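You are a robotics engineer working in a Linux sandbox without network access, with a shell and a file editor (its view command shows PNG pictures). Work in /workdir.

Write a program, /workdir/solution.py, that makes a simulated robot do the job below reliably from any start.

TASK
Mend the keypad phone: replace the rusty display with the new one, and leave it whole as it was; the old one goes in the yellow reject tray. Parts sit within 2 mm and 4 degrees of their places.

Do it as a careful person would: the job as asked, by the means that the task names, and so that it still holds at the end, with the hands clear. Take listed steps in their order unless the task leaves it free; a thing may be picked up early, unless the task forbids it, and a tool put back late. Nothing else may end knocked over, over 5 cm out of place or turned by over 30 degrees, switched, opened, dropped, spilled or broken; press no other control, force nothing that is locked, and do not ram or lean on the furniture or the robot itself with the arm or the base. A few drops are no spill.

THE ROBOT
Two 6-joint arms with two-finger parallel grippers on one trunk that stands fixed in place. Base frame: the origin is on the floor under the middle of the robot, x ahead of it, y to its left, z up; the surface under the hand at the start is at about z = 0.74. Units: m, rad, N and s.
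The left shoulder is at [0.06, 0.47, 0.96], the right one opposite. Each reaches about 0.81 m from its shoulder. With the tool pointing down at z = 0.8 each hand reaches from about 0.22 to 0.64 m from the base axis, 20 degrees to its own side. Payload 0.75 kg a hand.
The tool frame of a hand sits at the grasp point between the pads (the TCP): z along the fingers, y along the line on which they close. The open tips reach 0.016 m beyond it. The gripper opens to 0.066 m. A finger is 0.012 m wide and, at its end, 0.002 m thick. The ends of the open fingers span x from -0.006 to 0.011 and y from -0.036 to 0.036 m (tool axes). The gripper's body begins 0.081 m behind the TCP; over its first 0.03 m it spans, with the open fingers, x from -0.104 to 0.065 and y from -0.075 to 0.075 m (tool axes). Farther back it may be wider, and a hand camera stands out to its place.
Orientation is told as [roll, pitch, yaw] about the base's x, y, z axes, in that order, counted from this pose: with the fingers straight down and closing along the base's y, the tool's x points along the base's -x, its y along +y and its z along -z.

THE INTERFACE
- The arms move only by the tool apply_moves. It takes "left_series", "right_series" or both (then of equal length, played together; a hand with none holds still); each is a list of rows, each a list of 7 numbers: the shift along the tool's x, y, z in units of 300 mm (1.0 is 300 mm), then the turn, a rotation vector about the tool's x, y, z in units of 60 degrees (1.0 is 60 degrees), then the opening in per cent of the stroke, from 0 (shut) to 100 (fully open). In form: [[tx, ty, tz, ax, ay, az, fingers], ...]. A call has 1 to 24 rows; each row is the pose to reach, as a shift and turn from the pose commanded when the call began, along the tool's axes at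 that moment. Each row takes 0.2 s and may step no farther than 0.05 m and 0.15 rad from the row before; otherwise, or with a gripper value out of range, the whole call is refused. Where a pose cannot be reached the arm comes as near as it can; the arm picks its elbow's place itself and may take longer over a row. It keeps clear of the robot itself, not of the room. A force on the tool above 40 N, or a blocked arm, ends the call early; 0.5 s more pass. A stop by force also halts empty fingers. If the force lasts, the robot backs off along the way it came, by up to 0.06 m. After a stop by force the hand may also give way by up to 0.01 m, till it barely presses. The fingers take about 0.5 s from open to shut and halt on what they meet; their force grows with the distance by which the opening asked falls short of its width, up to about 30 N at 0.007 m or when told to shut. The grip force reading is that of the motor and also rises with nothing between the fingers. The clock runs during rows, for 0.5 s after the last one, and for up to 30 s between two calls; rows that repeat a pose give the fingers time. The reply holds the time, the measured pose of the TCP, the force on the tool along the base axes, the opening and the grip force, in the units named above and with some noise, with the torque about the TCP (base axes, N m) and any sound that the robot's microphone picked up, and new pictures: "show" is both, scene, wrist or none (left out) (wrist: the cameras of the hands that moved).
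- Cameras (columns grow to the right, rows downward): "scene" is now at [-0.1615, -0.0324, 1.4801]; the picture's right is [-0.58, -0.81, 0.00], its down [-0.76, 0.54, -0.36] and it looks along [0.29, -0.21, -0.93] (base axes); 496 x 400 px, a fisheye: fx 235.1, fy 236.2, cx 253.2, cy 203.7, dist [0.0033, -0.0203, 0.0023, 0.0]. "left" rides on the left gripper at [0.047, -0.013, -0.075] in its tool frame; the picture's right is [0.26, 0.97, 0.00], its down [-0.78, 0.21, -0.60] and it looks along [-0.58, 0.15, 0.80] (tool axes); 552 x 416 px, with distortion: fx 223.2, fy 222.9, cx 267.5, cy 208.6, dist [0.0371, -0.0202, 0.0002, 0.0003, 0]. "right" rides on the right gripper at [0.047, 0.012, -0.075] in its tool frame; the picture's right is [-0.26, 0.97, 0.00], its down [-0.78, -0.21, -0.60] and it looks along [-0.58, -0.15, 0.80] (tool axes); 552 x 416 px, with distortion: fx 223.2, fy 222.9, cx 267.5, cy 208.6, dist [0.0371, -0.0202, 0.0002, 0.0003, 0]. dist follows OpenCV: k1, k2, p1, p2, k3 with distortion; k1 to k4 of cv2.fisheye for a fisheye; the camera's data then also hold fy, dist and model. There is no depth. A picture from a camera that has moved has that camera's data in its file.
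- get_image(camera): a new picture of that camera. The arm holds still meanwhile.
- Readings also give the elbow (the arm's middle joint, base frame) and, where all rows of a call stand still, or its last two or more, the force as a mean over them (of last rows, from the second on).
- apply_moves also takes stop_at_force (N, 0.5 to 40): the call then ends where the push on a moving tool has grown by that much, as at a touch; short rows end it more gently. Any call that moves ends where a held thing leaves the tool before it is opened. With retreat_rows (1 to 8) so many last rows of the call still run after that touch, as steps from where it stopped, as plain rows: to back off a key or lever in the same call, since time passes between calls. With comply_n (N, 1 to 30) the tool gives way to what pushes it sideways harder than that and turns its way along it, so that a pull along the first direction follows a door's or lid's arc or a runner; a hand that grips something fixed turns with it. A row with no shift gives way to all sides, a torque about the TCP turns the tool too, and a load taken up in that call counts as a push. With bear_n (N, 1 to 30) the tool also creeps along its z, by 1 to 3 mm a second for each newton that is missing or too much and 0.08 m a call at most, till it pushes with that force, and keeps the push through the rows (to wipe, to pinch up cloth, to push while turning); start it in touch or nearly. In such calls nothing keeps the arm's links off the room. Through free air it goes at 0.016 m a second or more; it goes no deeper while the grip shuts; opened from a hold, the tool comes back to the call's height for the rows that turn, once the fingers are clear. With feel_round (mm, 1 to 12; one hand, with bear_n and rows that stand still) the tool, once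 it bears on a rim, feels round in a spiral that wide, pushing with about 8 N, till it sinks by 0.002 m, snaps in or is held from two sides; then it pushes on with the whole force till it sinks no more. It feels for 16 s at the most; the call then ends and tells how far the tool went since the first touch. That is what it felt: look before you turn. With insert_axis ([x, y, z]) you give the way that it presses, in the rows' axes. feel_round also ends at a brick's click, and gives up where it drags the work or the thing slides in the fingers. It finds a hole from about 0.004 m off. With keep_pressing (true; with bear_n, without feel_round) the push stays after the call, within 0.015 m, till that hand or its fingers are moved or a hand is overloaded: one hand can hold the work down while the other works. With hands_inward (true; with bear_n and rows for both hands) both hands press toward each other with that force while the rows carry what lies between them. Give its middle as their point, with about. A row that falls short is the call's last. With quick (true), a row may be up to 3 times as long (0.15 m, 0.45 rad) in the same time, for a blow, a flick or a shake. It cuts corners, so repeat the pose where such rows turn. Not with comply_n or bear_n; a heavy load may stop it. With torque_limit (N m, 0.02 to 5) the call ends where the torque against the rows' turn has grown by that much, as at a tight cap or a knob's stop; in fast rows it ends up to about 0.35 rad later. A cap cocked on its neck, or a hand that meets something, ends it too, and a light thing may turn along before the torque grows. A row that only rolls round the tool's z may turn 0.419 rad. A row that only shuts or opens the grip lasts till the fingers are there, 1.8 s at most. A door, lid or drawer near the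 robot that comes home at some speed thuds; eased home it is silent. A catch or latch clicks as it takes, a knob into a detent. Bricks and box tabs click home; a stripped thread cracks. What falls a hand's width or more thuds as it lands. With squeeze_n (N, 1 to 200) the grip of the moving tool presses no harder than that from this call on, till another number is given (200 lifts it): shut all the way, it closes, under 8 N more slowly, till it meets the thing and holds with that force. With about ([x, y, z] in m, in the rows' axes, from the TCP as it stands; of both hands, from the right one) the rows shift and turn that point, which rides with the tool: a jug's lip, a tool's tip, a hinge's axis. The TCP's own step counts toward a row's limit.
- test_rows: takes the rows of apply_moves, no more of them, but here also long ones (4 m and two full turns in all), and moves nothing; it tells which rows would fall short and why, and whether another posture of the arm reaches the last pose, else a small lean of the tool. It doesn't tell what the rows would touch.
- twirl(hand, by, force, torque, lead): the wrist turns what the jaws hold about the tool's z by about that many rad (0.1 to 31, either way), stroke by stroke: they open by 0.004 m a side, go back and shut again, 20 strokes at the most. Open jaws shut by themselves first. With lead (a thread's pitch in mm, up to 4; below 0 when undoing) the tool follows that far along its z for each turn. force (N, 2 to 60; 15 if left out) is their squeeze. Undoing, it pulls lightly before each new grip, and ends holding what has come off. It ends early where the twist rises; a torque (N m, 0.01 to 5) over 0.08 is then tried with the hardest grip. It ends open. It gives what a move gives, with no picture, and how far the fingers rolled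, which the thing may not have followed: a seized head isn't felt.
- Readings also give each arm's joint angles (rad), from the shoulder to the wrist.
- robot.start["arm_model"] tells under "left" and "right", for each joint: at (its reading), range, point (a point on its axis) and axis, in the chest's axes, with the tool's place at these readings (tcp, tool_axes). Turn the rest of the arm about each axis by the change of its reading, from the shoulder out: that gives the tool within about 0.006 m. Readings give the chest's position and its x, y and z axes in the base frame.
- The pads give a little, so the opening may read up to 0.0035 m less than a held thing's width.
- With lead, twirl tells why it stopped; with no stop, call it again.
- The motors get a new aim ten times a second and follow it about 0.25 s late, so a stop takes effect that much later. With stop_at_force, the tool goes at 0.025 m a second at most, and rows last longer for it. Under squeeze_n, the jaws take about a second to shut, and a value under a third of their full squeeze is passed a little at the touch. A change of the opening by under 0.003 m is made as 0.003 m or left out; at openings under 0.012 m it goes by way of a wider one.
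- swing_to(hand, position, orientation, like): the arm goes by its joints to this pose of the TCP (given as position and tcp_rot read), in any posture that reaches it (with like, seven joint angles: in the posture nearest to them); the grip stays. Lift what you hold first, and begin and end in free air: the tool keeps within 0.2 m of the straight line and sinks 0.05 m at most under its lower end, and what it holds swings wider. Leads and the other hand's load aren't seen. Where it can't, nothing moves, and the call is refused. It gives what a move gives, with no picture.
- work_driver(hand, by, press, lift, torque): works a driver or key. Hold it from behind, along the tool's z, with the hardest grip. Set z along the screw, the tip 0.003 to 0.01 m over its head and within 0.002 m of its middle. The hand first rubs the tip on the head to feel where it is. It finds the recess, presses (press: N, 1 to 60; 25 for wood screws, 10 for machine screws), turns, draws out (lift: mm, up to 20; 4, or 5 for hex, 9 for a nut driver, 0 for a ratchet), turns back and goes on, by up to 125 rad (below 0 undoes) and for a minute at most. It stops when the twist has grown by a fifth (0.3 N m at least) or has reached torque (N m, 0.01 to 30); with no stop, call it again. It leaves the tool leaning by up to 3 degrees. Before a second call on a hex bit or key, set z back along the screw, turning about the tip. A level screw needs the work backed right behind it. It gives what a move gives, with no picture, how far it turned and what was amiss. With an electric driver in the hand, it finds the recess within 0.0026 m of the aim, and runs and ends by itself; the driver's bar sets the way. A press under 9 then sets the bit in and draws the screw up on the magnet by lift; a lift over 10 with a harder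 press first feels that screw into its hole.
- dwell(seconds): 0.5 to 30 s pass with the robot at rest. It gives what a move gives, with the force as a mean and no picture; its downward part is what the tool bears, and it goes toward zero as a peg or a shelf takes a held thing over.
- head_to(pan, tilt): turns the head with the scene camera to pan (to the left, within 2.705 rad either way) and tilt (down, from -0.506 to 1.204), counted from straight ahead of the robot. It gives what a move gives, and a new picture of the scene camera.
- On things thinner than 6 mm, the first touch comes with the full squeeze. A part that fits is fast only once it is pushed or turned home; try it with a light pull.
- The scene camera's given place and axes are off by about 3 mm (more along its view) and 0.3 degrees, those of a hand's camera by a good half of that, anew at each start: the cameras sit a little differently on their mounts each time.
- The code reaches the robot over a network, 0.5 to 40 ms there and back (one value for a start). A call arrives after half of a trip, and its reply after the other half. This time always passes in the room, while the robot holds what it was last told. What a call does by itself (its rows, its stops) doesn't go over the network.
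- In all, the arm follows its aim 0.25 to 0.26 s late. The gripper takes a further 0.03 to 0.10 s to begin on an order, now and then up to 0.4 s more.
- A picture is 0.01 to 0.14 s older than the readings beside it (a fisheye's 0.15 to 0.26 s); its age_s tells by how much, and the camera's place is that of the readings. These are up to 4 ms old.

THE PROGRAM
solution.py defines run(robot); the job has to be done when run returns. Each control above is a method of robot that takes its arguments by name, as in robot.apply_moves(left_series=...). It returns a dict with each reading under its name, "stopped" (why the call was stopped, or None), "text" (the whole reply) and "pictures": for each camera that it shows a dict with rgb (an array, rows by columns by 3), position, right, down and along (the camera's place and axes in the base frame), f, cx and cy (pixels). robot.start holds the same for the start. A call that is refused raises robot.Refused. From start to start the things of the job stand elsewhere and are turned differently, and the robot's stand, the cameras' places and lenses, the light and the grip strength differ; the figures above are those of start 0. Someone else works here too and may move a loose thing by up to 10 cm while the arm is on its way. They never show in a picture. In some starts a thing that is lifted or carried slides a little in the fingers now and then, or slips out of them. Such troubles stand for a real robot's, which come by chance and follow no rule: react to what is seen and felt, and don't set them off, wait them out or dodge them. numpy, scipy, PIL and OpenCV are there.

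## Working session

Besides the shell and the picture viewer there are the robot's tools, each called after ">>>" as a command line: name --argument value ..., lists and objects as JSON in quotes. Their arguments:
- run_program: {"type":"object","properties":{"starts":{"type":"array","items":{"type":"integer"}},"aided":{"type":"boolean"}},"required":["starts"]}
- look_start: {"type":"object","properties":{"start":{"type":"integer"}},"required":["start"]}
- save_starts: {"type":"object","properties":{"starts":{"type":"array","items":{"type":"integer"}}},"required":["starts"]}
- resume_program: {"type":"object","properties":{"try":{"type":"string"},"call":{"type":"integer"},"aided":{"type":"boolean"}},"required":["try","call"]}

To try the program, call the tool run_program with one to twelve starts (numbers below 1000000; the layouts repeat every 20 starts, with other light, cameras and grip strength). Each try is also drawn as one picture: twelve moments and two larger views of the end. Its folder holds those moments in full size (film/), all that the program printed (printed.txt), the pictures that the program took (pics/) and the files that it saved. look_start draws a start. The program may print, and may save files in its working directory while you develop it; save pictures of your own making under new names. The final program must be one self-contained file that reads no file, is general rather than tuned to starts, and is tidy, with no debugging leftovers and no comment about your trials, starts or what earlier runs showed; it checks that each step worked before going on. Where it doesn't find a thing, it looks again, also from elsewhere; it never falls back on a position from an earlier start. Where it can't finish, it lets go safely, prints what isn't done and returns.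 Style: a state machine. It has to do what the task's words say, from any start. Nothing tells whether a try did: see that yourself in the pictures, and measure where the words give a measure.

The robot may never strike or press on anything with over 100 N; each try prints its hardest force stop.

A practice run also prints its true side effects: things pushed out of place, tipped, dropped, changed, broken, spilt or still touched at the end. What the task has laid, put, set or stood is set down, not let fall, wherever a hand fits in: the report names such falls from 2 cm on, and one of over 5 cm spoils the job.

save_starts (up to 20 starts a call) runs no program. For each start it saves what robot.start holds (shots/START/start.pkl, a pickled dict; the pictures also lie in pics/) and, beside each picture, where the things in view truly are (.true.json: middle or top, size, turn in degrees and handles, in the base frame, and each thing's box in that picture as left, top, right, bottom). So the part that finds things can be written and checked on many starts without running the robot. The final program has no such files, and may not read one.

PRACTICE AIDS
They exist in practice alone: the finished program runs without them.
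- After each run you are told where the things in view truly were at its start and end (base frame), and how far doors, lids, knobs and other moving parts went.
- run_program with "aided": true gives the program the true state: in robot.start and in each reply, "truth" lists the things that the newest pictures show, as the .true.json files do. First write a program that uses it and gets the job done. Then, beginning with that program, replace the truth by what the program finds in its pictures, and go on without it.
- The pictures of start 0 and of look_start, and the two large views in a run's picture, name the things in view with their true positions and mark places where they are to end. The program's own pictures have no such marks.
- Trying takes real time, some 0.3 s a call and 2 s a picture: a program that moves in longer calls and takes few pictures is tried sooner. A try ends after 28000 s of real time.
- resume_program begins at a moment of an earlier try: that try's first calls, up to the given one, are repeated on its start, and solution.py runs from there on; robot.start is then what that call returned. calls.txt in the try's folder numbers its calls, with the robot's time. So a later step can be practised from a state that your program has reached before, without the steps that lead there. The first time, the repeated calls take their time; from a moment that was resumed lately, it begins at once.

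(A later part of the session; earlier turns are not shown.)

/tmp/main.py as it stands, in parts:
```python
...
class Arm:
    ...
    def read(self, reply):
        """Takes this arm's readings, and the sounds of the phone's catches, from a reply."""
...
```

View /workdir/pics/v.png

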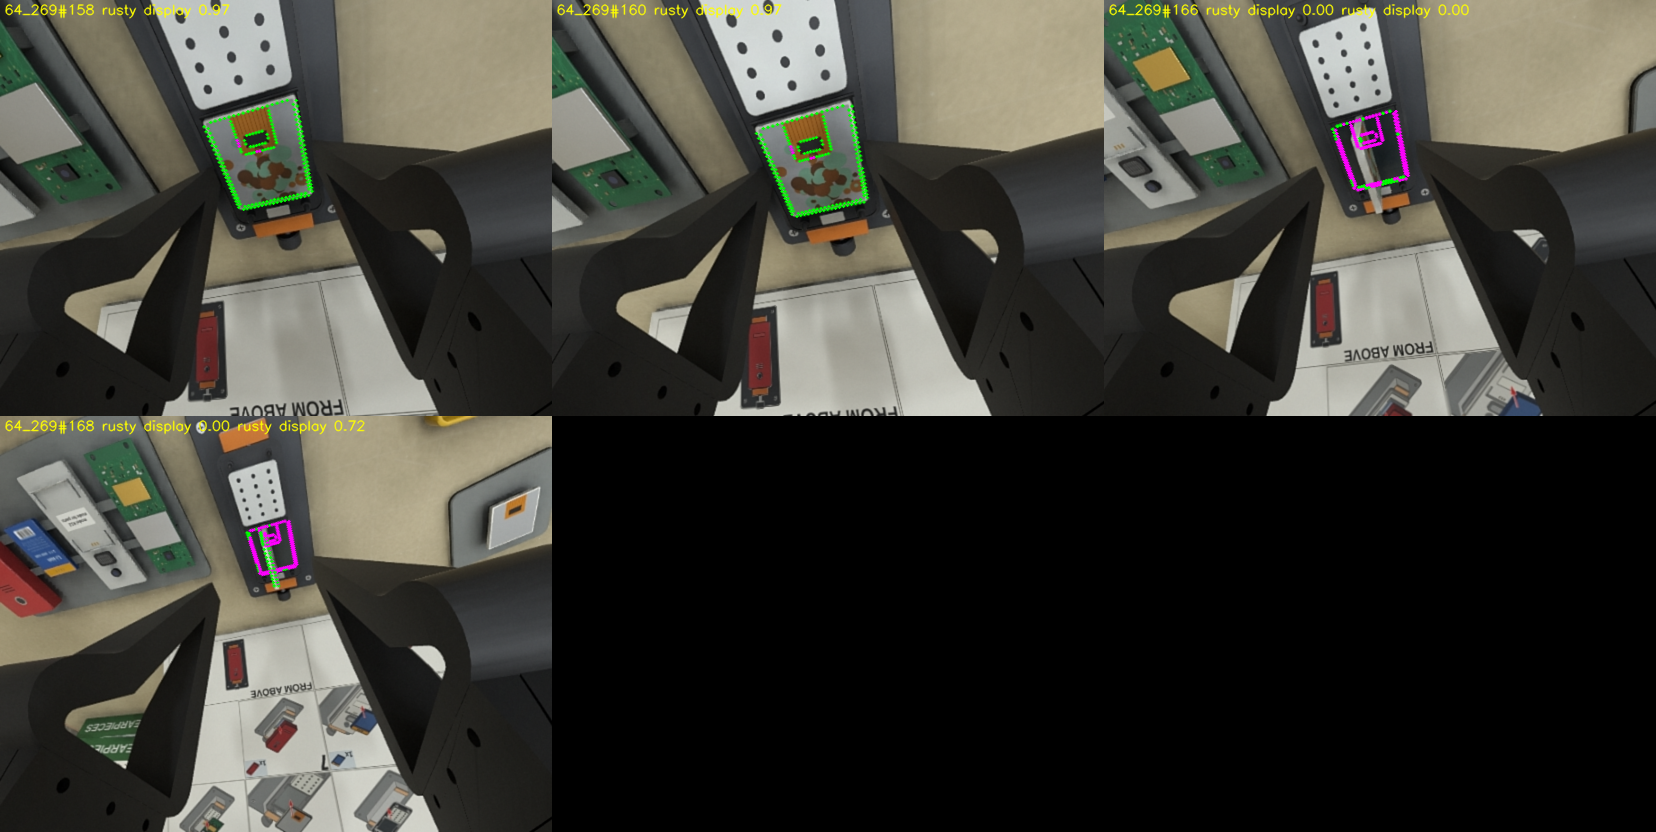

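```bash
cd /workdir; cat src/e_things.py; grep -l "did not close" runs/0[3-6]*/printed.txt | while read f; do echo $f $(grep "did not close" $f | cut -c1-40 | sort | uniq -c | tr '\n' ';'); done
```

```text
# ---------------------------------------------------------------- things

KEPT, FOUND, SURE = 0.6, 0.7, 0.8   # scores for following a thing, finding it, and trusting it
LEVEL = np.eye(4)
# By how much a thing may have moved between two pictures.
SMALL_JUMPS = [LEVEL, *(frame(**{axis: sign * size}) for sign in (-1, 1)
                        for axis, size in (("x", 4), ("y", 3), ("yaw", 0.07)))]
WIDE_JUMPS = [frame(x, y) for x, y in product((-8, 0, 8), repeat=2) if x or y]
TIPPINGS = [frame(pitch=sign * angle) for sign in (-1, 1) for angle in (0.12, 0.23, 0.34)]
PUSH_POINTS = (0, -0.5, 0.5, -0.85, 0.85)       # along a side, from its middle


class Thing:
    """Something whose pose is followed from picture to picture."""

    swing = np.pi / 2           # how far it may be turned from a guess and still look different
    doubt = spread(4, 0.05)     # of a pose that a sweep suggests
    leaps = WIDE_JUMPS          # tried where small jumps do not find it

    def __init__(self, name, body, kept=KEPT):
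        self.name, self.body, self.kept = name, body, kept
        self.extent = extent = norm(body.edges[:, :2], axis=1).max()
        self.cell = extent / 25
        self.stance = frame(-min(0.45 * extent, 25), 0, min(20 + extent, 100))   # to look from
        self.pose = self.cov = None
        self.sighting = None    # its pose in the frame of the camera that last saw it
        self.score = 0.0
        self.handled = False    # until then it lies level and upright

    @property
    def lost(self):
        return self.score < self.kept

    @property
    def plain(self):
        """Whether it was seen so well that no other attitude has to be tried."""
        return self.score > SURE

    def rank(self, view, fits):
        """The fits that may be the thing, the one that explains most edges first."""
        return sorted(fits, key=lambda fit: fit.count * (0.6 - fit.score))

    def take(self, view, fits):
        """Takes the best of these fits if it is good enough."""
        good = [fit for fit in fits if fit.count >= 25 and fit.score >= self.kept]
        for fit in self.rank(view, good):
            self.body, self.pose, self.cov, self.score = fit[:4]
            self.sighting = inv(view.pose) @ fit.pose
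            return True
        self.score = 0.0
        return False

    def attitudes(self, guess):
        """How it may lie near a guess: groups of (body, floor, tilt), the likeliest first."""
        return [[(self.body, flat(guess, TABLE), LEVEL)]]

    def hints(self, view, group, radius, cell, count):
        """The likeliest bodies and poses for a group of attitudes, best first."""
        hits = [hit for attitude in group
                for hit in view.sweep(*attitude, radius, cell, self.swing, count)]
        return [hit[1:] for hit in sorted(hits, key=lambda hit: -hit[0])]

    def search(self, view, guess, blockers, radius=60, attitudes=None):
        """Finds the thing anywhere round a guess."""
        fits = [view.fit(self.body, guess, self.doubt, blockers, 10)]
        for group in attitudes or self.attitudes(guess):
            fits += [view.fit(body, pose, self.doubt, blockers, 10)
                     for body, pose in self.hints(view, group, radius, self.cell, 2)[:16]]
            good = [fit for fit in fits if fit.score > FOUND and fit.count > 45 and fit.firm > 0.45]
            if self.take(view, good) and self.plain:
                break
        return not self.lost

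    def track(self, view, blockers):
        """Finds the thing close to where it should be; one that is out of sight stays put."""
        if len(view.visible(self.body, self.pose, blockers)) < 30:
            return True
        moved = offset(self.sighting, inv(view.pose) @ self.pose)
        way = min(norm(moved[:3]) + 200 * norm(moved[3:]), 100)
        cov = self.cov + spread(0.15 + 0.03 * way, 0.002 + 0.0002 * way)
        fits = [view.fit(self.body, self.pose, cov, blockers, 3 + 0.07 * way)]
        for jumps, enough in ((SMALL_JUMPS, SURE), (self.leaps, FOUND)):
            if max(fit.score for fit in fits) < enough:
                others = [view.fit(self.body, self.pose @ jump, cov + spread(2, 0.04), blockers)
                          for jump in jumps]
                fits += [fit for fit in others if fit.score > fits[0].score + 0.08]
        return self.take(view, fits)


class Part(Thing):
    """A part of the phone.

    faces: its shapes upright and overturned; size: length, width and height; seat: its x and
    z in the jig's frame; hold: x and z of the fingertips in its own frame; play: how much
    wider the fingers come over it; guide: how far over its seat it meets its first guide;
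    slot: its x and y on the rails; snaps: whether it has to be pressed home.
    """

    swing = np.pi
    doubt = spread(4, 0.2, 0.05)
    leaps = WIDE_JUMPS + TIPPINGS

    def __init__(self, name, faces, size, seat, hold, play, guide=4, slot=None, snaps=False):
        super().__init__(name, faces[0])
        self.faces, self.size, self.hold, self.play = faces, np.array(size), hold, play
        self.guide, self.snaps = guide, snaps
        self.sunk = min(0.7 * guide, 4)                 # lower than this, its guides hold it
        self.leeway = self.sunk if snaps else 1.6       # how far off its seat it may seem to be
        self.clear = TABLE + seat[1] + guide + 17       # the height at which it is carried
        self.seat, self.slot = frame(seat[0], 0, seat[1]), slot and frame(*slot, 15)
        self.corners = np.array(list(product((-0.5, 0.5), (-0.5, 0.5), (0,)))) * size
        self.short = size[0] + play < STROKE            # the fingers can span its length

    @property
    def overturned(self):
        return self.body is self.faces[1]

    @property
    def plain(self):
        return self.score > 0.9 and not self.overturned

    def take(self, view, fits):
        """An overturned part looks the same both ways round; it keeps the heading that it had."""
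        before = LEVEL if self.lost or not self.overturned else self.pose
        if super().take(view, fits) and self.overturned and self.pose[:3, 0] @ before[:3, 0] < 0:
            self.pose = self.pose @ frame(yaw=np.pi)
            self.sighting = self.sighting @ frame(yaw=np.pi)
            self.cov = self.cov * np.outer(*[(-1, -1, 1, -1, -1, 1)] * 2)
        return not self.lost

    def roll_over(self):
        """Makes its other face the one that is followed."""
        self.body = self.faces[not self.overturned]
        self.pose = self.pose @ frame(z=self.size[2], roll=np.pi)

    def attitudes(self, guess):
        faces = self.faces if self.handled else self.faces[:1]
        angles = np.outer((-1, 1), (0.45, 0.85, 1.25, 1.55)).ravel()
        tilts = [frame(roll=angle) for angle in angles]
        tilts += [frame(pitch=angle) for angle in (angles if self.short else (-0.22, 0.22))]
        level = [(z, LEVEL) for z in (0, 15, self.seat[2, 3])]
        leaning = [(3 + apply(tilt, self.corners)[:, 2].max(), tilt) for tilt in tilts]
        return [[(body, flat(guess, TABLE + z), tilt) for z, tilt in group for body in faces]
                for group in (level, leaning)[:len(faces)]]

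    def edges_to_push(self):
        """Level directions to push it in, each with points at the top of the side to push on."""
        axes = self.pose[:3, :3].T * self.size[:, None] / 2
        middle = apply(self.pose, (0, 0, self.size[2] / 2))
        upright = np.abs(self.pose[2, :3]).argmax()
        top = axes[upright] * np.sign(axes[upright, 2])
        for (along, across), sign in product(permutations({0, 1, 2} - {upright}), (-1, 1)):
            way = sign * axes[along] * (1, 1, 0)
            points = middle + top - sign * axes[along] + np.outer(PUSH_POINTS, axes[across])
            if upright == 2:
                points[:, 2] += 0.4 - relief(self.body.solids, self.pose, points)
            yield way / norm(way), points

    def misfit(self, seat):
        """How far its corners are off this seat at most, sideways and upward."""
        shifts = apply(inv(seat) @ self.pose, self.corners) - self.corners
        return np.abs(shifts[:, :2]).max(), shifts[:, 2].max()

    def grasp(self, lean, x=None, z=None, roll=0.0, yaw=0.0):
        """The hand's pose in the part's frame, its wrist leaning back by so much."""
        x, z = self.hold if x is None else (x, z)
        middle = frame(yaw=yaw) @ frame(x, 0, self.size[2] / 2, roll)
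        z += TIP * abs(np.sin(lean)) - self.span(middle) / 2 * abs(np.tan(roll))
        return middle @ frame(z=z - self.size[2] / 2, pitch=-lean)

    def span(self, grasp):
        """Its width between the fingers."""
        return np.abs(grasp[:3, 1]) @ self.size

    def bite(self, grasp):
        """How far the fingertips reach past the top edges of its sides."""
        across = np.r_[np.abs(grasp[:2, 1]).round(), 0]
        along = (1, 1, 0) - across
        edges = grasp[:3, 3] * along + np.outer((-1, 1), across * (self.size / 2 - 0.6))
        pads = edges + np.outer((-3, 0, 3), along)[:, None]
        edges[:, 2] = 0.4 - np.minimum(relief(self.body.solids, LEVEL, pads).min(axis=0), 0)
        return apply(inv(grasp), edges)[:, 2].min() + TIP * abs(grasp[2, 0])

    def well_held(self, grasp):
        """Whether the fingers reach far enough down to hold it, yet let it sink into its seat."""
        lowest = apply(grasp, hand_points(self.span(grasp)))[:, 2].min()
        return self.bite(grasp) > 1 and lowest > self.hold[1] - 2.2

    def makeshifts(self, pose):
        """Grasps all round it, each with room beside it for another hand."""
        places = (-9, 9) if self.short else range(-48, 49, 6)
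        for yaw in np.arange(0, 4, 1 if self.short else 2) * np.pi / 2:
            tilt = np.arcsin((pose @ frame(yaw=yaw))[2, 1])
            rolls = {np.clip(-share * tilt, -0.4, 0.4).round(1) for share in (0, 0.5, 1)}
            for lean, x, roll in product((0, -0.25, 0.25, -0.5, 0.5), places, rolls):
                yield self.grasp(lean, x, max(self.size[2] - 10, -1.5), roll, yaw)


class Display(Part):
    """One of the two displays, which are told apart by the rust."""

    def __init__(self, name, rusty):
        super().__init__(name, (DISPLAY, DISPLAY_OVER), (46, 38, 4), (21, 29), (0, 1.5), 7, 2.2)
        self.rusty = rusty

    def marks(self, view, pose):
        """Whether the face in this pose shows the orange lead, and whether it shows rust."""
        grid = np.stack(np.meshgrid(np.arange(-20, 21), np.arange(-14, 15), [4]), axis=-1)[:, :, 0]
        red, green, blue = np.moveaxis(view.sample(view.project(apply(pose, grid))), -1, 0)
        tint = (red - green) / (red + green + blue + 30)
        return np.mean(red > 1.6 * blue + 25) > 0.04, np.std(tint[:, 18:39]) > 0.02

    def rank(self, view, fits):
        """Leaves out the fits of the wrong face, and those on the other display's back."""
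        kept, others = [], []
        for fit in super().rank(view, fits):
            lead, rust = self.marks(view, fit.pose)
            if lead != (fit.body is DISPLAY):
                continue
            if lead and rust != self.rusty:
                others.append(fit.pose)
            elif all(norm((fit.pose - pose)[:3, 3]) > 20 for pose in others):
                kept.append(fit)
        return kept
runs/031_start14/printed.txt 1 rusty display to reject tray: the finger;
```

```bash
cd /workdir; sed -n 333,472p src/f_mender.py
```

```text
    def cost(self, remedy):
        return remedy.cost + self.dislike(remedy.hand) + 2 * (self.arm_for(remedy) is not self.arm)

    def able_arm(self, *poses):
        """An arm that reaches all these poses, rather the one at work; or None."""
        arms = sorted(self.arms, key=lambda arm: arm is not self.arm)
        return next((arm for arm in arms if all(map(arm.reaches, poses))), None)

    def arm_for(self, remedy):
        """The arm that can carry out a remedy, or None."""
        hand = self.part.pose @ remedy.hand
        return self.able_arm(hand, frame(*remedy.shift) @ hand)

    def gaps(self, points, pose):
        """How far these points are over all that is round the part, were it in this pose."""
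        floor = min(apply(pose, self.part.corners)[:, 2].min(), TABLE + 2)
        return np.minimum(points[..., 2] - floor, self.over_others(points))

    def over_others(self, points):
        """How far these points are over the other known things; infinite beside them."""
        solids = [(thing.body.solids, thing.pose)
                  for thing in (self.jig, self.rails, self.tray) if not thing.lost]
        solids += self.part_solids(but=self.part)
        return np.min([relief(*solid, points) for solid in solids], axis=0)

    def goals(self):
        """The poses in which the part may end."""
        part, place = self.part, self.place
        if place is self.tray:
            return [flat(place.pose, TABLE + 4) @ frame(yaw=yaw)
                    for yaw in sorted(np.arange(-1.6, 1.7, 0.4), key=abs)]
        if place is self.jig:
            return [place.pose @ part.seat]
        return [flat(part.pose, TABLE) if part.slot is None else place.pose @ part.slot]

    def brings(self, arm, grasp, pose):
        """Whether the arm reaches the part with this grasp, in this pose and lifted over it."""
        return all(arm.reaches(flat(pose, z) @ grasp) for z in (pose[2, 3], self.part.clear))

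    def transfer(self, source, goals, most=1.0):
        """An arm, a grasp and a goal with which the part gets there in one go, or None."""
        for lean, arm in product([lean for lean in LEANS if abs(lean) < most], self.arms):
            grasp = self.part.grasp(lean)
            if self.brings(arm, grasp, source):
                for goal in goals:
                    if self.brings(arm, grasp, goal):
                        return arm, grasp, goal
        return None

    def leads_on(self, spot, goals, most=1.0):
        """Whether the part gets from this spot to a goal, even if it lies somewhat off."""
        return all(self.transfer(frame(12, aside) @ spot, goals, most) for aside in (-15, 15))

    def plan(self):
        """Chooses arm, goal and grasp; where no arm reaches both ends, the goal is on the table."""
        part, goals = self.part, self.goals()
        for most in (EASY_LEAN, 1.0):
            self.ground, way = self.place, self.transfer(part.pose, goals, most)
            if way is None:
                self.overview()
                ways = (self.transfer(part.pose, [spot], most) for spot in self.bare_spots()
                        if self.leads_on(spot, goals, most))
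                self.ground, way = None, next(filter(None, ways), None)
            if way:
                break
        else:
            raise Trouble("no arm reaches")
        arm, grasp, self.goal = way
        self.hand_to(arm)
        return grasp

    def bare_spots(self):
        """Poses in which the part would lie on free table: roomy, straight and central first."""
        length, width, _ = self.part.size
        free = self.bare & np.isinf(self.over_others(apply(MAP, lattice(MAP_SIZE, MAP_CELL))))
        room = MAP_CELL * cv2.distanceTransform(free.astype(np.uint8), cv2.DIST_L2, 5)
        spots = np.array(list(product(range(-100, 120, 12), range(-156, 157, 12),
                                      np.arange(-5, 7) * np.pi / 6)))
        run = (length - width) / 2 * np.c_[np.cos(spots[:, 2]), np.sin(spots[:, 2])]
        cells = np.rint([(spots[:, :2] + end * run) / MAP_CELL for end in (-1, 0, 1)]).astype(int)
        room = room[cells[..., 0] + MAP_SIZE, cells[..., 1] + MAP_SIZE].min(axis=0) - width / 2
        cramped = np.maximum(BASE_CORNER[0] + 130 - MAP[0, 3] - spots[:, 0], 0)
        awkward = 6 * np.abs(spots[:, 2]) + norm(spots[:, :2], axis=1) / 10 + cramped / 4
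        order = np.argsort(awkward - np.minimum(room, 26))
        return [MAP @ frame(x, y, yaw=yaw) for x, y, yaw in spots[order[room[order] > 2]][:900]]

    def free_grasps(self, pose):
        """Costs and makeshift grasps with room for the fingers, were the part in this pose."""
        part, found = self.part, []
        for grasp in part.makeshifts(pose):
            hand, span, bite = pose @ grasp, part.span(grasp), part.bite(grasp)
            if slope(hand) > 0.6 or not self.able_arm(hand):
                continue
            rises = np.outer(np.arange(0, bite - 0.7, 0.6), way_in(grasp))
            points = apply(grasp, np.r_[hand_points(span), hand_points(span + part.play + 1)])
            free = rises[self.gaps(apply(pose, points + rises[:, None]), pose).min(axis=1) > 0]
            if len(free):
                shallow = 7 / min(bite - norm(free[0]), 4) ** 2
                tilted = 2 * slope(hand) + 2 * slope(grasp)
                turned = 0.3 * abs(heading(hand)) + 0.15 * abs(heading(grasp))
                cost = shallow + tilted + turned + norm(grasp[:2, 3]) / 30
                found.append((cost, frame(*free[0]) @ grasp))
        return found

    def free_pushes(self):
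        """Costs, first poses and shifts of the shut fingers for pushing the part.

        Where it cannot slide, a short push beside its middle may still turn it.
        """
        part, found = self.part, []
        for (way, spots), length in product(part.edges_to_push(), PUSH_LENGTHS):
            end, blocked = frame(*length * way) @ part.pose, not self.slides(length * way)
            beyond = apply(end, part.corners)[:, 0].max() - self.jig.pose[0, 3]
            if end[0, 3] < TABLE_EDGE + 25 or beyond > 118 or (blocked and length > RUN_UP):
                continue
            outlook = self.outlook(way, length) + 1 + way[0] + length / 80 + 3 * blocked
            shift = (RUN_UP + length) * way
            for aside, spot in zip(PUSH_POINTS, spots):
                if aside or not blocked:
                    found += [(outlook + cost + 2 * abs(aside), inv(part.pose) @ start, shift)
                              for cost, start in self.push_starts(spot - RUN_UP * way, shift)]
        return found

    def slides(self, shift):
        """Whether nothing stands in the part's way, were it shifted so."""
        part, across = self.part, np.linspace(-0.45, 0.45, 7)
        under = apply(part.pose, np.array(list(product(across, across, (0,)))) * part.size)
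        snug = min(self.gaps(under, part.pose).min(), 0)
        return self.gaps(swept(under, shift), frame(*shift) @ part.pose).min() > snug - 1.5

    def outlook(self, way, length):
        """The cost of gripping the part after a push; one that stands on edge is to topple."""
        part = self.part
        facing = way @ part.pose[:3, 2]
        if slope(part.pose) > 1.1 and abs(facing) > 0.7:
            return 3 + abs(length - 40) / 10 + 3 * ((facing > 0) != part.overturned)
        grasps = self.free_grasps(frame(*length * way) @ part.pose)
        return min([14] + [cost for cost, _ in grasps])

    def push_starts(self, spot, shift):
```

```bash
cd /workdir; ls runs | wc -l; for f in runs/0[2-6]*/log.txt; do n=$(grep -c "did not close" $f); [ $n -gt 0 ] && echo $f $(grep -B12 "did not close" $f | grep -E "==|did not close|open 0" | cut -c1-60 | tr '\n' ';' | cut -c1-420); done | tail -50
```

```text
255
runs/024_start3/log.txt open 0 -> 0.0 [412.30 -161.71 777.90 | 28 -17 -128] f [ 1.;PRINT new display to jig: the fingers did not close on it;
runs/025_start4/log.txt #476 == pick battery > jig; open 0 -> 0.0 [362.97 -170.91 749.67 | -154 9 121] f [ 1.6;PRINT battery to jig: the fingers did not close on it;#489 == pick battery > jig; open 0 -> 0.0 [365.44 -172.17 745.91 | -146 7 112] f [ 2.4;PRINT battery to jig: the fingers did not close on it;#504 == pick battery > jig; open 0 -> 0.0 [363.88 -165.67 746.22 | 10 -10 28] f [-0.6 ;PRINT battery to jig: the fingers did not close
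runs/028_start0/log.txt open 0 -> 0.0 [256.68 -173.43 746.47 | 214 6 -30] f [ 0.2 ;PRINT board to rails: the fingers did not close on it; open 0 -> 38.9 [394.67 -176.79 749.30 | 38 -3 -51] f [1.9 ;PRINT board to jig: the fingers did not close on it;
runs/028_start11/log.txt open 0 -> 0.0 [282.83 -173.31 745.12 | -183 2 5] f [1.1 1.;PRINT board to rails: the fingers did not close on it; open 0 -> 0.0 [284.55 -173.35 746.60 | -171 244 -29] f [ 0;PRINT board to rails: the fingers did not close on it; open 0 -> 24.8 [284.05 -174.40 745.23 | -174 3 13] f [0.3 ;PRINT board to rails: the fingers did not close on it;
runs/028_start7/log.txt open 0 -> 0.0 [531.33 -180.26 747.55 | -189 -254 -23] f [-;PRINT board to rails: the fingers did not close on it; open 0 -> 0.0 [309.90 -174.19 746.99 | 203 2 -50] f [ 0.3 ;PRINT board to jig: the fingers did not close on it; open 0 -> 24.8 [309.22 -176.74 746.54 | 189 5 -56] f [-1.2;PRINT board to jig: the fingers did not close on it; open 0 -> 0.0 [308.46 -176.30 746.80 | 181 257 -9] f [ 1.4;PRINT board to jig
runs/028_start8/log.txt open 0 -> 0.0 [316.44 -121.03 746.46 | 211 -12 40] f [ 0.7;PRINT board to rails: the fingers did not close on it; open 0 -> 0.0 [314.13 -121.68 747.79 | 200 -248 9] f [ 0.7;PRINT board to rails: the fingers did not close on it; open 0 -> 24.8 [315.81 -119.49 746.99 | 220 -17 35] f [ 1.;PRINT board to rails: the fingers did not close on it; open 0 -> 24.8 [314.62 -119.35 748.06 | 213 -250 -2] f [0.;PRINT board to
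runs/028_start9/log.txt open 0 -> 32.5 [409.95 -274.88 748.78 | 23 -5 -96] f [ 0.1;PRINT board to rails: the fingers did not close on it;
runs/029_start15/log.txt open 0 -> 1.7 [286.22 -175.95 742.97 | -1 2 -8] f [ 0.2 0;PRINT board to jig: the fingers did not close on it;
runs/031_start14/log.txt open 0 -> 0.0 [404.35 -102.58 772.43 | 0 -151 7] f [ 0.4 ;PRINT rusty display to reject tray: the fingers did not clos;
runs/034_start9/log.txt #205 == rescue board > rails; open 0 -> 2.5 [432.02 -290.45 747.05 | -204 -6 -0] f [-0.1;PRINT board to rails: the fingers did not close on it;
runs/035_start1/log.txt open 0 -> 2.4 [402.57 -107.50 746.05 | 375 -9 -164] f [ -5;PRINT chassis to rails: the fingers did not close on it;
runs/036_start8/log.txt open 0 -> 2.4 [432.53 -145.55 746.14 | -234 -5 18] f [-1.3;PRINT board to rails: the fingers did not close on it;
runs/036_start9/log.txt #367 == rescue board > rails; open 0 -> 2.5 [306.48 -276.76 742.35 | 15 -2 -10] f [-0.9 ;PRINT board to rails: the fingers did not close on it;
runs/040_start11/log.txt #655 == rescue board > jig; open 0 -> 2.4 [360.22 -195.50 745.46 | -154 -1 -11] f [ 0.;PRINT board to jig: the fingers did not close on it;
runs/040_start5/log.txt #251 == rescue board > rails; open 0 -> 2.4 [356.34 -195.65 746.53 | -227 -12 67] f [-0.;PRINT board to rails: the fingers did not close on it;
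runs/046_start1/log.txt open 0 -> 0.5 [412.11 -110.14 748.10 | 373 -10 -105] f [ -;PRINT chassis to rails: the fingers did not close on it;#436 == rescue board > rails; open 0 -> 2.4 [370.31 -123.83 741.49 | 13 -8 -31] f [ 0.9 ;PRINT board to rails: the fingers did not close on it;
runs/046_start13/log.txt open 0 -> 3.8 [421.62 -140.37 745.40 | -116 14 -83] f [-0.;PRINT battery to jig: the fingers did not close on it;
runs/046_start14/log.txt open 0 -> 11.6 [293.27 -141.30 744.38 | 243 -10 -192] f [ ;PRINT chassis to rails: the fingers did not close on it;#238 == rescue chassis > rails; open 0 -> 2.7 [258.07 -114.23 752.15 | 419 -34 -210] f [-0;PRINT chassis to rails: the fingers did not close on it;
runs/063_start267/log.txt #338 == rescue board > rails; open 0 -> 2.3 [435.91 -190.13 746.90 | -166 248 -27] f [2.;PRINT board to rails: the fingers did not close on it;
runs/064_start261/log.txt #179 == rescue board > rails; open 0 -> 0.3 [419.04 -116.23 748.53 | 4 -155 -146] f [ 0.;PRINT board to rails: the fingers did not close on it;
runs/064_start269/log.txt open 0 -> 2.9 [454.72 -212.83 770.35 | 5 -2 -11] f [ 1. ;PRINT rusty display to reject tray: the fingers did not clos;
runs/064_start281/log.txt #358 == rescue board > jig; open 0 -> 2.6 [458.97 -141.17 746.48 | -231 -2 5] f [3.2 3;PRINT board to jig: the fingers did not close on it;
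```

```bash
cd /workdir; cat src/d_arm.py
```

```text
# ---------------------------------------------------------------- the arms

DOWN = np.diag([-1.0, 1.0, -1.0])               # the tool's axes at zero roll, pitch and yaw
TIPS = rigid(DOWN, (3.4, 0, 16))                # the hand's frame in the tool's
STROKE = 66.0                                   # of the gripper
ROW_UNITS = np.repeat([300, np.pi / 3], 3)
JOINTS = [0, 1, 3, 4, 5, 6]                     # the readings that belong to real joints
REACH = 588.0                                   # from shoulder to wrist, elbow still bent
# The gripper's outermost points, and the x or z beyond which they clear the robot's base.
BULK = [(x, side * y, z) for side in (-1, 1) for x, y, z in (
    (-3, 38, 24), (27, 30, 49), (-7, 60, 79), (16, 66, 101), (-45, 0, 110), (86, 13, 129))]
BASE_CORNER = np.array([192, 861])

# A joint comes to rest at its aim plus its sag, less its friction in the way that it moved.
SAG = np.array([0, 42.5, 27, 0, 0, 0]) / 1e6                    # per mm of the hand's lever
FRICTION = np.array([2.6, 4.6, 3.2, 2.8, 3.4, 3]) / 1000        # without any load
SCATTER = np.array([1, 1.5, 1.5, 2, 1.5, 2]) / 1000             # of a joint that turns back
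STIFFNESS = np.array([115, 262, 235, 70, 90, 12]) * 1000.0      # N mm per rad
# Errors of a pose that count alike when the hand is steered.
ALIKE = np.array([0.25, 0.25, 0.4, 0.012, 0.012, 0.01])
# Errors of a pose that count as much as one rad of the joints' trim.
TRIM_COST = np.array([75, 75, 0.5, 0.002, 0.002, 0.002])
CUBE = np.array(list(product(np.linspace(-1, 1, 17), repeat=3)))    # shifts to choose from


class Arm:
    """One arm: its kinematics, moves that allow for sag and friction, and its camera."""

    def __init__(self, robot, side, sounds):
        self.robot, self.side, self.sounds = robot, side, sounds
        self.sign = 1 if side == "left" else -1
        self.waiting = frame(350, 170 * self.sign, 890)         # before it meets the other hand
        start, model = robot.start, robot.start["arm_model"][side]
        chest = from_axes(start["chest axes"], start["chest position"])
        axes = np.array(model["axis"])[JOINTS] @ chest[:3, :3].T
        self.axes = axes / norm(axes, axis=1, keepdims=True)
        self.points = apply(chest, 1000 * np.array(model["point"])[JOINTS])
        self.zero = np.array(model["at"])[JOINTS]
        self.limits = np.array(model["range"])[JOINTS]
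        self.rest = chest @ from_axes(model["tool_axes"], model["tcp"]) @ TIPS
        self.trim = np.zeros(6)                 # true joint angles less the readings
        self.levelled = self.squared = False    # whether the trims of tilt and heading are known
        self.bias = np.zeros(6)                 # sag that the last moves showed beyond the usual
        self.way = np.zeros(6)                  # in which each joint last moved
        self.berth = 0                          # more room for the base, if poses fell short
        self.opening = STROKE
        self.read(start)
        self.aim = self.joints - self.give(self.joints)[0]
        self.told_mount = inv(self.pose) @ camera_pose(start["pictures"][side])
        self.mount, self.mount_cov = self.told_mount, spread(2.5, 0.004)

    def forward(self, joints):
        """The hand's pose at these joint angles, and its Jacobian."""
        pose, axes, points = np.eye(4), [], []
        turns = Rotation.from_rotvec(self.axes * (joints - self.zero)[:, None]).as_matrix()
        for turn, axis, point in zip(turns, self.axes, self.points):
            axes.append(pose[:3, :3] @ axis)
            points.append(apply(pose, point))
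            pose = pose @ rigid(turn, point - turn @ point)
        pose = pose @ self.rest
        return pose, np.vstack([np.cross(axes, pose[:3, 3] - points).T, np.transpose(axes)])

    def inverse(self, goal, joints):
        """The joint angles near these at which the hand has the goal's pose."""
        scale = np.array([1, 1, 1, 200, 200, 200])
        for _ in range(40):
            pose, jacobian = self.forward(joints)
            jacobian, miss = jacobian * scale[:, None], error(pose, goal) * scale
            if norm(miss) < 1e-3:
                break
            change = solve(jacobian.T @ jacobian + np.eye(6), jacobian.T @ miss)
            joints = joints + change / max(1, np.abs(change).max() / 0.4)
        return joints

    def tool(self, joints):
        """The pose of the interface's tool frame at these joint angles."""
        return self.forward(joints)[0] @ inv(TIPS)

    def give(self, joints):
        """The joints' sag and friction in this posture."""
        sag = -SAG * self.forward(joints)[1][2]
        return sag, FRICTION + 0.48 * np.abs(sag)

    def wrist(self, pose):
        return apply(pose @ inv(self.rest), self.points[4])

    def bearings(self, pose):
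        """The heading of the arm's plane, and how far the hand is turned out of it."""
        plane = np.arctan2(*(self.wrist(pose) - self.points[0])[1::-1])
        return np.array([plane, wrapped(heading(pose) - plane)])

    def reaches(self, pose):
        return 250 < norm(self.wrist(pose) - self.points[1]) < REACH \
            and abs(self.bearings(pose)[1]) < 2.7 \
            and np.all(np.any(apply(pose, BULK)[:, ::2] > BASE_CORNER + self.berth, axis=1))

    def looks_from(self, pose):
        """Whether the arm reaches this pose, with its camera out in front of the robot's base."""
        return self.reaches(pose) and (pose @ self.mount)[0, 3] > BASE_CORNER[0]

    def distance(self, pose):
        return norm(pose[:2, 3] - self.points[0, :2])

    @property
    def pose(self):
        return self.forward(self.joints + self.trim)[0]

    def read(self, reply):
        """Takes this arm's readings, and the sounds of the phone's catches, from a reply."""
        def own(name):
            return np.array(reply[f"{self.side}_{name}"])

        turn = Rotation.from_euler("xyz", own("tcp_rot")).as_matrix() @ DOWN
        self.angles = own("joint angles")
        self.joints = self.inverse(rigid(turn, 1000 * own("position")) @ TIPS, self.angles[JOINTS])
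        self.width, self.force = 1000 * own("width"), own("force")
        heard = "".join(re.findall("heard:.*", reply.get("text", "")))
        self.sounds += re.findall("snap|pop", heard)

    def picture(self):
        picture = self.robot.get_image(camera=self.side)["pictures"][self.side]
        self.joints = self.inverse(camera_pose(picture) @ inv(self.told_mount), self.joints)
        return View(picture, self.pose @ self.mount)

    def view(self):
        """A new picture, with the fingers marked as hiding what is behind them."""
        view = self.picture()
        for side in (-1, 1):
            view.hide(apply(self.pose, finger_hull(self.width, side)))
        return view

    def find_fingers(self):
        """Learns how the camera sits on the hand from where it sees the open fingers."""
        view = self.picture()
        fits = [view.fit(fingers(self.width), self.pose @ frame(*shift), self.mount_cov)
                for shift in product((-2, 0, 2), (-2, 0, 2), (0,))]
        best = max(fits, key=lambda fit: fit.score)
        if best.score > 0.6:
            self.mount = inv(best.pose) @ view.pose
        return best.score > 0.6

    def retrim(self, change, seen):
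        """Trims the joints so that the hand turns and rises so; gives a seen thing's pose then.

        The hand keeps the place that its readings tell, as far as small trims allow.
        """
        hand = self.pose
        if norm(error(hand, change @ hand)[3:]) > 0.2:
            return seen
        true = change @ hand
        true[:2, 3] = self.forward(self.joints)[0][:2, 3]
        for _ in range(4):
            pose, jacobian = self.forward(self.joints + self.trim)
            jacobian, miss = jacobian / TRIM_COST[:, None], error(pose, true) / TRIM_COST
            self.trim += solve(jacobian.T @ jacobian + np.eye(6), jacobian.T @ miss - self.trim)
        return self.pose @ inv(hand) @ seen

    def level(self, seen, height):
        """Trims the joints by a thing known to lie level at this height."""
        return self.retrim(flat(seen, height) @ inv(seen), seen)

    def square(self, run, before, seen):
        """Trims the hand's heading by how a thing seemed to drift while the hand went this run."""
        self.squared = True
        yaw = np.cross(run, (seen - before)[:3, 3])[2] / norm(run) ** 2
        return self.retrim(frame(yaw=yaw), seen)

    def swing(self, goal):
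        """A move through free air that also makes the motors' aims known again."""
        joints = wrapped(self.inverse(goal, self.joints + self.trim) - self.trim)
        aim, like = joints - self.give(joints)[0], self.angles.copy()
        like[JOINTS] = aim
        tool = self.tool(aim)
        self.read(self.robot.swing_to(
            hand=self.side, position=(tool[:3, 3] / 1000).tolist(), like=like.tolist(),
            orientation=Rotation.from_matrix(tool[:3, :3] @ DOWN).as_euler("xyz").tolist()))
        self.aim, self.bias, self.way = aim, np.zeros(6), np.zeros(6)

    def send(self, aims):
        """Gives the motors these aims, one a row."""
        steps = int(np.abs(aims[0] - self.aim).max() / 0.035)
        aims = [*np.linspace(self.aim, aims[0], steps + 2)[1:-1], *aims]
        for first in range(0, len(aims), 24):
            batch, origin = aims[first:first + 24], self.tool(self.aim)
            rows = [offset(origin, self.tool(aim)) / ROW_UNITS for aim in batch]
            series = [[*row.tolist(), float(100 * self.opening / STROKE)] for row in rows]
            reply = self.robot.apply_moves(**{f"{self.side}_series": series})
            self.read(reply)
            self.aim = batch[-1]
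            short = "out of reach" in reply["text"]
            if reply["stopped"] or short:
                self.aim, self.berth = self.joints, self.berth + 3 * short
                raise Trouble(f"the {self.side} arm stopped: {reply['stopped'] or 'out of reach'}")

    def drive(self, path):
        """Leads the joints' readings along a path; learns from where they end."""
        at, aims, moved = self.joints, [], np.zeros(6, bool)
        self.bias = 0.4 * self.bias
        for joints in path:
            moves = np.abs(joints - at) > 3e-4
            self.way = np.where(moves, np.sign(joints - at), self.way)
            moved |= moves
            sag, friction = self.give(joints)
            lead = self.way * friction * np.where(moved, 1, 0.3) - sag - self.bias
            if not aims:
                aims.append(at + lead - 0.15 * self.way * friction)
            at = np.where(moves, joints, at)
            aims.append(at + lead)
        self.send(aims + aims[-1:])
        self.bias += 0.7 * moved * np.clip(self.joints - at, -0.008, 0.008)

    def move(self, *goals, pace=20.0):
        """Straight moves from goal to goal, pace mm a row."""
        joints, path = self.joints + self.trim, []
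        for start, goal in zip((self.pose, *goals), goals):
            shift, yaw = (goal - start)[:3, 3], np.sum(self.bearings(goal) - self.bearings(start))
            tilt = offset(frame(yaw=yaw) @ start, goal) * [0, 0, 0, 1, 1, 1]
            count = int(max(norm(shift) / pace, (abs(yaw) + norm(tilt)) / 0.08)) + 1
            for share in np.arange(1, count + 1) / count:
                pose = frame(yaw=share * yaw) @ start @ twist(share * tilt)
                pose[:3, 3] = start[:3, 3] + share * shift
                stretch = self.wrist(pose) - self.points[1]
                excess = max(norm(stretch) - REACH - 2, 0)
                pose[:3, 3] -= excess * stretch / norm(stretch)
                joints = self.inverse(pose, joints)
                path.append(joints - self.trim)
        low = np.minimum(self.limits[:, 0], self.joints - 0.03)
        high = np.maximum(self.limits[:, 1], self.joints + 0.03)
        if excess > 20 or np.any((path < low) | (path > high)):
            raise Trouble(f"the {self.side} arm does not reach that far")
        self.drive(path)
        if norm((pose - self.pose)[:3, 3]) > 20:
            raise Trouble(f"something holds the {self.side} arm back")

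    def steer(self, goal):
        """A small step. The aim is only shifted, as its turns come out too coarse."""
        pose, jacobian = self.forward(self.joints + self.trim)
        aim, aim_jacobian = self.forward(self.aim)
        sag, friction = self.give(self.joints)
        shift, before = np.zeros(3), self.joints
        for size in (10, 2.5, 0.5):
            shifts = shift + size * CUBE
            rest = self.aim + shifts @ inv(aim_jacobian)[:, :3].T + sag + self.bias
            moves = np.clip(before, rest - friction, rest + friction) - before
            cost = norm((moves @ jacobian.T - error(pose, goal)) / ALIKE, axis=1) ** 2
            cost += (moves * self.way < 0) @ norm(jacobian * SCATTER / ALIKE[:, None], axis=0) ** 2
            best = np.argmin(cost + 0.05 * norm(shifts, axis=1) ** 2)
            shift = shifts[best]
        self.send([self.inverse(frame(*shift) @ aim, self.aim)] * 2)
        moved = np.abs(self.joints - before) > 4e-4
        self.way = np.where(moved, np.sign(self.joints - before), self.way)
        slack = self.joints - self.aim - sag - self.bias
        expected = np.where(moved, -self.way * friction, np.clip(slack, -friction, friction))
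        self.bias += 0.6 * np.clip(slack - expected, -0.005, 0.005)

    def push(self, force, rows=2):
        """Bears with this upward force (N) on whatever holds the hand back."""
        load = force * self.forward(self.joints + self.trim)[1][2] / STIFFNESS
        sag, friction = self.give(self.joints)
        self.bias, self.way = np.zeros(6), np.sign(load)
        self.send([self.joints - sag + load + np.clip(3 * load, -friction, friction)] * rows)

    def set_opening(self, opening):
        """Sets the fingers, with the joints bearing on nothing."""
        self.opening = min(opening, STROKE)
        self.push(0, rows=4)
```

```bash
cd /workdir; cat > /tmp/st.py <<'E'
import glob,re,numpy as np
rows=[]
for f in sorted(glob.glob('runs/0[3-6]*/log.txt')):
    L=open(f).read().split('\n')
    for i,l in enumerate(L):
        if l.strip().startswith('seen rusty display pick'):
            st=[x for x in L[i-3:i] if re.match(r'\s*(steer|move)',x)]
            ok=[x for x in L[i-3:i] if 'rusty display ok' in x]
            op=L[i+1]
            if not st or not ok or 'open 0' not in op: continue
            num=lambda s:[float(x) for x in re.findall(r'-?\d+\.?\d*',s)]
            P=num(ok[-1].split('[')[1]); O=num(op.split('->')[1]); S=num(st[-1].split('f [')[1]); M=num(l.split('[')[1])
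            if P[2]<765: continue
            rows.append((f[5:-8],O[0],O[1]-P[0],O[2]-P[1],O[3]-P[2],S[2],M[1],M[2],M[3]))
A=np.array([r[1:] for r in rows]); print(len(A)); 
for p in (0,2,10,50,90,98,100): print(p,np.percentile(A,p,axis=0).round(2))
for r in rows:
    if r[5]>4 or abs(r[3])>1.3 or r[1]<35: print(r[0],np.round(r[1:],2))
E
python3 /tmp/st.py; sed -n '/^JIG/,/^RAILS/p' src/b_shapes.py | head -70; grep -n "DISPLAY" src/b_shapes.py
```

```text
164
0 [  0.    -1.31  -2.47   0.78  -2.    -0.2   -0.21 -12.  ]
2 [36.7  -1.18 -0.95  0.97 -1.17 -0.05 -0.12 -7.  ]
10 [ 3.67e+01 -7.90e-01 -5.90e-01  1.36e+00  3.00e-02 -2.00e-02 -4.00e-02
 -2.00e+00]
50 [3.68e+01 1.00e-02 0.00e+00 2.05e+00 1.35e+00 0.00e+00 1.00e-01 3.00e+00]
90 [3.70e+01 9.20e-01 4.70e-01 2.90e+00 3.77e+00 3.00e-02 2.80e-01 5.00e+00]
98 [37.1   1.44  0.82  4.68  6.9   0.06  0.37  6.74]
100 [37.1   2.06  1.81  7.26  8.6   0.24  0.49  8.  ]
031_start14 [0.   1.04 0.88 4.58 1.2  0.03 0.37 3.  ]
033_start45 [36.7  -0.99 -0.32  2.29  4.7   0.    0.12  3.  ]
033_start49 [ 3.67e+01  1.00e-02 -1.87e+00  1.72e+00  6.90e+00 -1.00e-02  4.00e-02
  3.00e+00]
044_start73 [ 3.71e+01 -3.70e-01  1.00e-02  1.49e+00  4.20e+00  2.00e-02  2.30e-01
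  4.00e+00]
044_start74 [ 3.67e+01 -1.20e-01 -7.10e-01  2.35e+00  4.50e+00 -1.00e-02  6.00e-02
  1.00e+00]
045_start67 [ 3.68e+01 -2.00e-02  3.60e-01  1.84e+00  6.90e+00 -4.00e-02 -1.10e-01
 -1.20e+01]
046_start1 [ 3.67e+01  4.00e-02 -1.20e-01  2.63e+00  5.70e+00 -3.00e-02  1.00e-01
  1.00e+00]
047_start1 [ 3.67e+01  2.06e+00  1.81e+00  7.26e+00 -1.40e+00 -3.00e-02  1.10e-01
  2.00e+00]
047_start9 [ 3.70e+01 -5.30e-01 -5.00e-02  1.47e+00  6.90e+00  3.00e-02  1.70e-01
  3.00e+00]
049_start11 [ 3.68e+01 -7.50e-01 -2.30e-01  1.56e+00  8.00e+00  1.00e-02  1.70e-01
  7.00e+00]
049_start7 [36.7   0.7   0.46  1.43  4.7   0.    0.08  4.  ]
056_start4 [37.   -0.42 -0.28  2.18  8.1   0.05  0.32  8.  ]
056_start7 [ 3.67e+01  9.30e-01 -2.47e+00  1.24e+00  4.30e+00  2.00e-02  1.70e-01
  5.00e+00]
060_start206 [ 3.67e+01  2.30e-01 -6.50e-01  2.01e+00  5.10e+00 -1.00e-02  1.30e-01
  3.00e+00]
061_start231 [ 3.69e+01  4.70e-01 -9.60e-01  2.33e+00  8.60e+00  1.00e-02  1.00e-02
  5.00e+00]
062_start242 [ 3.71e+01  9.00e-02 -9.00e-02  2.96e+00  6.60e+00 -4.00e-02  1.00e-02
 -6.00e+00]
062_start262 [36.7   0.71  1.13  4.81  4.2  -0.    0.04 -7.  ]
064_start269 [ 2.9  -1.29 -1.82  0.98  5.3  -0.02  0.05  3.  ]
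JIG = shape(
    [slab(176, 84, 6.5, DARK, 7, 2.5),
     patch(-69.3, -58.4, 17, 29.1, ORANGE), patch(58.4, 69.3, 17, 29.1, ORANGE),
     *(ring(x, y, 6.5, 3.35, BRIGHT) for x in (-76.4, 76.4) for y in (-32.2, 32.2)),
     patch(-46.4, -6.2, 19.1, 32.9, BRIGHT, 4),
     *(ring(-26.24 + 7.01 * i, 12.03 * j, 32.9, 1.43, DARK, 4)
       for i in range(-2, 3) for j in (-1, 0, 1))],
    [(-57, 57, -24, 24, 26, 29.5), (-69, 69, -16.8, 16.8, 7, 28), (70, 96, -9, 9, 18, 38),
     (-87, 87, -41, 41, 0.3, 6.2), (-45.5, -7, -18.3, 18.3, 29, 32.5)])
RAILS = shape(
87:DISPLAY = shape(
99:DISPLAY_OVER = shape(
100:    [slab(46.2, 38.3, 4, PALE, 1, 4), patch(-21.6, 21.6, 17.6, 4, DARK, pace=4)], DISPLAY.solids)
```

```bash
cd /workdir; ls dev; cat dev/hook.py | cut -c1-220; cat dev/replay.py | cut -c1-200; sed -n 155,166p runs/064_start269/calls.txt | cut -c1-200
```

```text
__pycache__
base.py
base_fit.py
build.py
cal1.py
cal2.py
cover.py
ctl.py
drop.py
dv.py
e.py
ed.py
far.py
gl.py
hint_rank.py
hook.py
ins.py
jm.py
kin.py
lg.py
near.py
ov.py
parts.py
plans.py
r117.py
replay.py
resid.py
resid2.py
seats.py
shift.py
sm.py
table.py
tr.py
trimtest.py
trk.py
use.sh
vis.py
x1.py
x2.py
x_base.py
x_drag.py
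x_reach.py
"""wraps the built program with logging"""
from dv import *
import time,os,traceback
LOG=[]; MOT=[]; REC=[]; S={}
def log(*a): LOG.append(' '.join(str(x) for x in a))
def truth(name):
    key={'cover':'battery cover','battery':'blue battery','chassis':'inner chassis','board':'phone board','jig':'front shell','reject tray':'yellow reject tray'}.get(name,name)
    for t in S.get('truth') or []:
        if t['name']==key or (name=='board' and 'circuit' in t['name']): return f" T{np.round(1000*np.array(t['centre'][:2])).astype(int)} z{t['foot_top_z'][0]*1000:.0f} y{t['yaw']+90:.0f} t{t['tilt']}"
    return ''
class Rob:
    def __init__(s,r): s.r=r; s.start=r.start; s.Refused=r.Refused; s.n=0; s.pics=0
    def __getattr__(s,k):
        def f(**kw):
            s.n+=1; s.pics+=k=='get_image'; rep=getattr(s.r,k)(**kw)
            if rep.get('truth') is not None and k=='get_image': S['truth']=rep['truth']
            for l in rep.get('text','').split('\n'):
                if l.startswith('heard'): log('   ##',l)
            if rep.get('stopped'): log('   ## STOP',rep['stopped'][:150])
            return rep
        return f
def wrap(cls,name,after=None,before=None):
    f=getattr(cls,name)
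    def g(self,*a,**k):
        if before: before(self,*a,**k)
        r=f(self,*a,**k)
        if after: after(self,r,*a,**k)
        return r
    g.__name__=name; setattr(cls,name,g)
def took(t,ok,view,fits):
    if not fits: log(f"    #{S['r'].n} {t.name} NO 0/0 n0{truth(t.name)}"); fits=[Fit(t.body,t.pose if t.pose is not None else LEVEL,t.cov,0,0,0)]; return REC.append(dict(n=S['r'].n,k=S['r'].pics,name=t.name,ok=False,bod
    b=next(f for f in fits if f.pose is t.pose) if ok else min(fits,key=lambda f:f.count*(.6-f.score)-1e3*(f.count>24)); m=S['m']
    log(f"    #{S['r'].n} {t.name}{'^' if isinstance(t,Part) and b.body is t.faces[1] else ''} {'ok' if ok else 'NO'} {b.score:.2f}/{b.count}/{b.firm:.1f} n{len(fits)} {fp(b.pose)}{truth(t.name)}")
    REC.append(dict(n=S['r'].n,k=S['r'].pics,name=t.name,ok=ok,body=Shape(*b.body),pose=b.pose,cov=b.cov,score=b.score,cam=view.pose,pic={k:v for k,v in view.picture.items() if k!='rgb'},blockers=m.blockers(t),hand=m.arm
wrap(Thing,'take',took)
def st(n):
    def f(m,*a): S['state']=n; log(f"#{S['r'].n} == {n}",*( (m.part.name,'>',m.place.name) if m.moves else ()))
    return f
for n in ('survey','look','pick','lay','insert','press','recover','finish','salvage','rescue','nudge','turn_over','put_aside','refasten'):
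    if hasattr(Mender,n): wrap(Mender,n,before=st(n))
for n in ('hover','glide','lift','release','feel','touch_down'):
    if hasattr(Mender,n): wrap(Mender,n,before=lambda m,*a,n=n: log('  --',n))
wrap(Mender,'seat_miss',lambda m,r: log('  miss',f6(r)))
wrap(Arm,'view',lambda a,v: S.update(view=v))
def seen(a,o):
    m=S['m']
    if o==0 and S['state']=='pick' and m.part in m.inside:
        ft=S['view'].fit(JIG,m.part.pose@inv(m.part.seat),spread(2,.02),m.blockers(m.jig)); log('  seen',m.part.name,'pick',f6(offset(ft.pose@m.part.seat,m.part.pose)),f'{ft.score:.2f}')
wrap(Arm,'set_opening',before=seen)
wrap(Mender,'arrived',lambda m,r: m.place is m.jig and norm((m.part.pose-m.jig.pose)[:2,3])<60 and log('  seen',m.part.name,'look',f6(offset(m.jig.pose@m.part.seat,m.part.pose)),np.array(m.part.misfit(m.jig.pose@m.part.s
wrap(Arm,'send',lambda a,r,q,**k: MOT.append((a.side,np.array(q),a.joints.copy(),a.force,sys._getframe(2).f_code.co_name)))
wrap(Mender,'plan',lambda m,r: log('  plan',m.arm.side,f'{slope(r):.2f}','relay' if m.ground is None else '',fp(m.goal)))
def moved(n):
    return lambda a,r,*g,**k: log(f'  {n}',f6(error(g[-1],a.pose)),'f',a.force)
wrap(Arm,'move',moved('move')); wrap(Arm,'steer',moved('steer'))
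wrap(Arm,'push',lambda a,r,x,**k: x and log('  push',f'[{x}]',fp(a.pose),'f',a.force))
wrap(Arm,'set_opening',lambda a,r,o: log(f'  open {o} -> {a.width:.1f}',fp(a.pose),'f',a.force))
wrap(Arm,'square',lambda a,r,run,b,s: log('  square',a.side,fp(s),'->',fp(r),'trim',(a.trim*1000).round(0)))
wrap(Arm,'level',lambda a,r,p,h: log('  level',a.side,f6(error(p,r)),'trim',(a.trim*1000).round(0)))
def go(robot,prepare=None):
    S['r']=r=Rob(robot); t=time.time()
    try:
        S['m']=m=Mender(r)
        M.print=lambda *a: log('PRINT',*a)
        if prepare: prepare(m)
        m.run()
    except Exception: log(traceback.format_exc()); print(traceback.format_exc()[-700:])
    finally:
        open('log.txt','w').write('\n'.join(LOG)+'\n'); pickle.dump(MOT,open('mot.pkl','wb')); pickle.dump(REC,open('rec.pkl','wb'))
wrap(Mender,'free_grasps',lambda m,r,p: p is m.part.pose and log('  grasps',len(r),*[f'{c:.1f} b{m.part.bite(g):.1f} '+fp(g) for c,g in sorted(r,key=lambda e:e[0])[:2]]))
wrap(Mender,'free_pushes',lambda m,r: log('  pushes',len(r),*[f'{c:.1f} {fp(g)} {s.round()}' for c,g,s in sorted(r,key=lambda e:e[0])[:2]]))
wrap(Mender,'put_aside',lambda m,r: log('  aside',m.ground and m.ground.name,fp(m.goal)))
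"""rebuilds the planner's state at a recorded moment"""
from hook import *
import ov
def state(run,n,name):
    R=[e for e in ov.recs(run) if e['n']<=n and e['ok']]; m=Mender(Fake(int(run.split('_')[1])%20)); S['m']=m; S['r']=Rob(m.robot); m.arm=m.arms[R[-1]['side']=='left']
    for t in (m.jig,m.rails,m.tray,*m.parts):
        for e in R:
            if e['name']==t.name:
                t.pose,t.score,t.cov=e['pose'],e['score'],e['cov']; t.sighting=inv(e['cam'])@e['pose']
                if isinstance(t,Part): t.body=t.faces[len(e['body'].edges)!=len(t.faces[0].edges)]
    part=[p for p in m.parts if p.name==name][0]
    part.handled=True; m.moves=m.moves[[p for p,_ in m.moves].index(part):]
    m.inside={p for p in m.parts[:5] if p is not part and (p.pose is None or norm((p.pose-m.jig.pose)[:2,3])<30)}
    return m
if __name__=='__main__':
    for a in sys.argv[1:]:
        run,n,name=a.split(':'); m=state(run,int(n),name); t=time.time(); LOG.clear()
        e=[e for e in ov.recs(run) if e['n']<=int(n) and e['name']==name][-1]; m.part.search(ov.viewof(run,e),e['pose'],[])
        print(a,'^'*m.part.overturned,f'{m.part.score:.2f}',f6(offset(m.jig.pose,m.part.pose)),'handy',m.handy()); LOG.clear(); m.free_grasps(m.part.pose); m.free_pushes(); print('\n'.join(LOG),f'{tim
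155 169.9 s apply_moves
156 169.9 s get_image
157 171.3 s apply_moves
158 171.3 s get_image
159 172.2 s apply_moves
160 172.3 s get_image
161 173.6 s apply_moves
162 174.9 s apply_moves
163 176.9 s apply_moves
164 177.6 s swing_to
165 178.9 s apply_moves
166 179.0 s get_image
```

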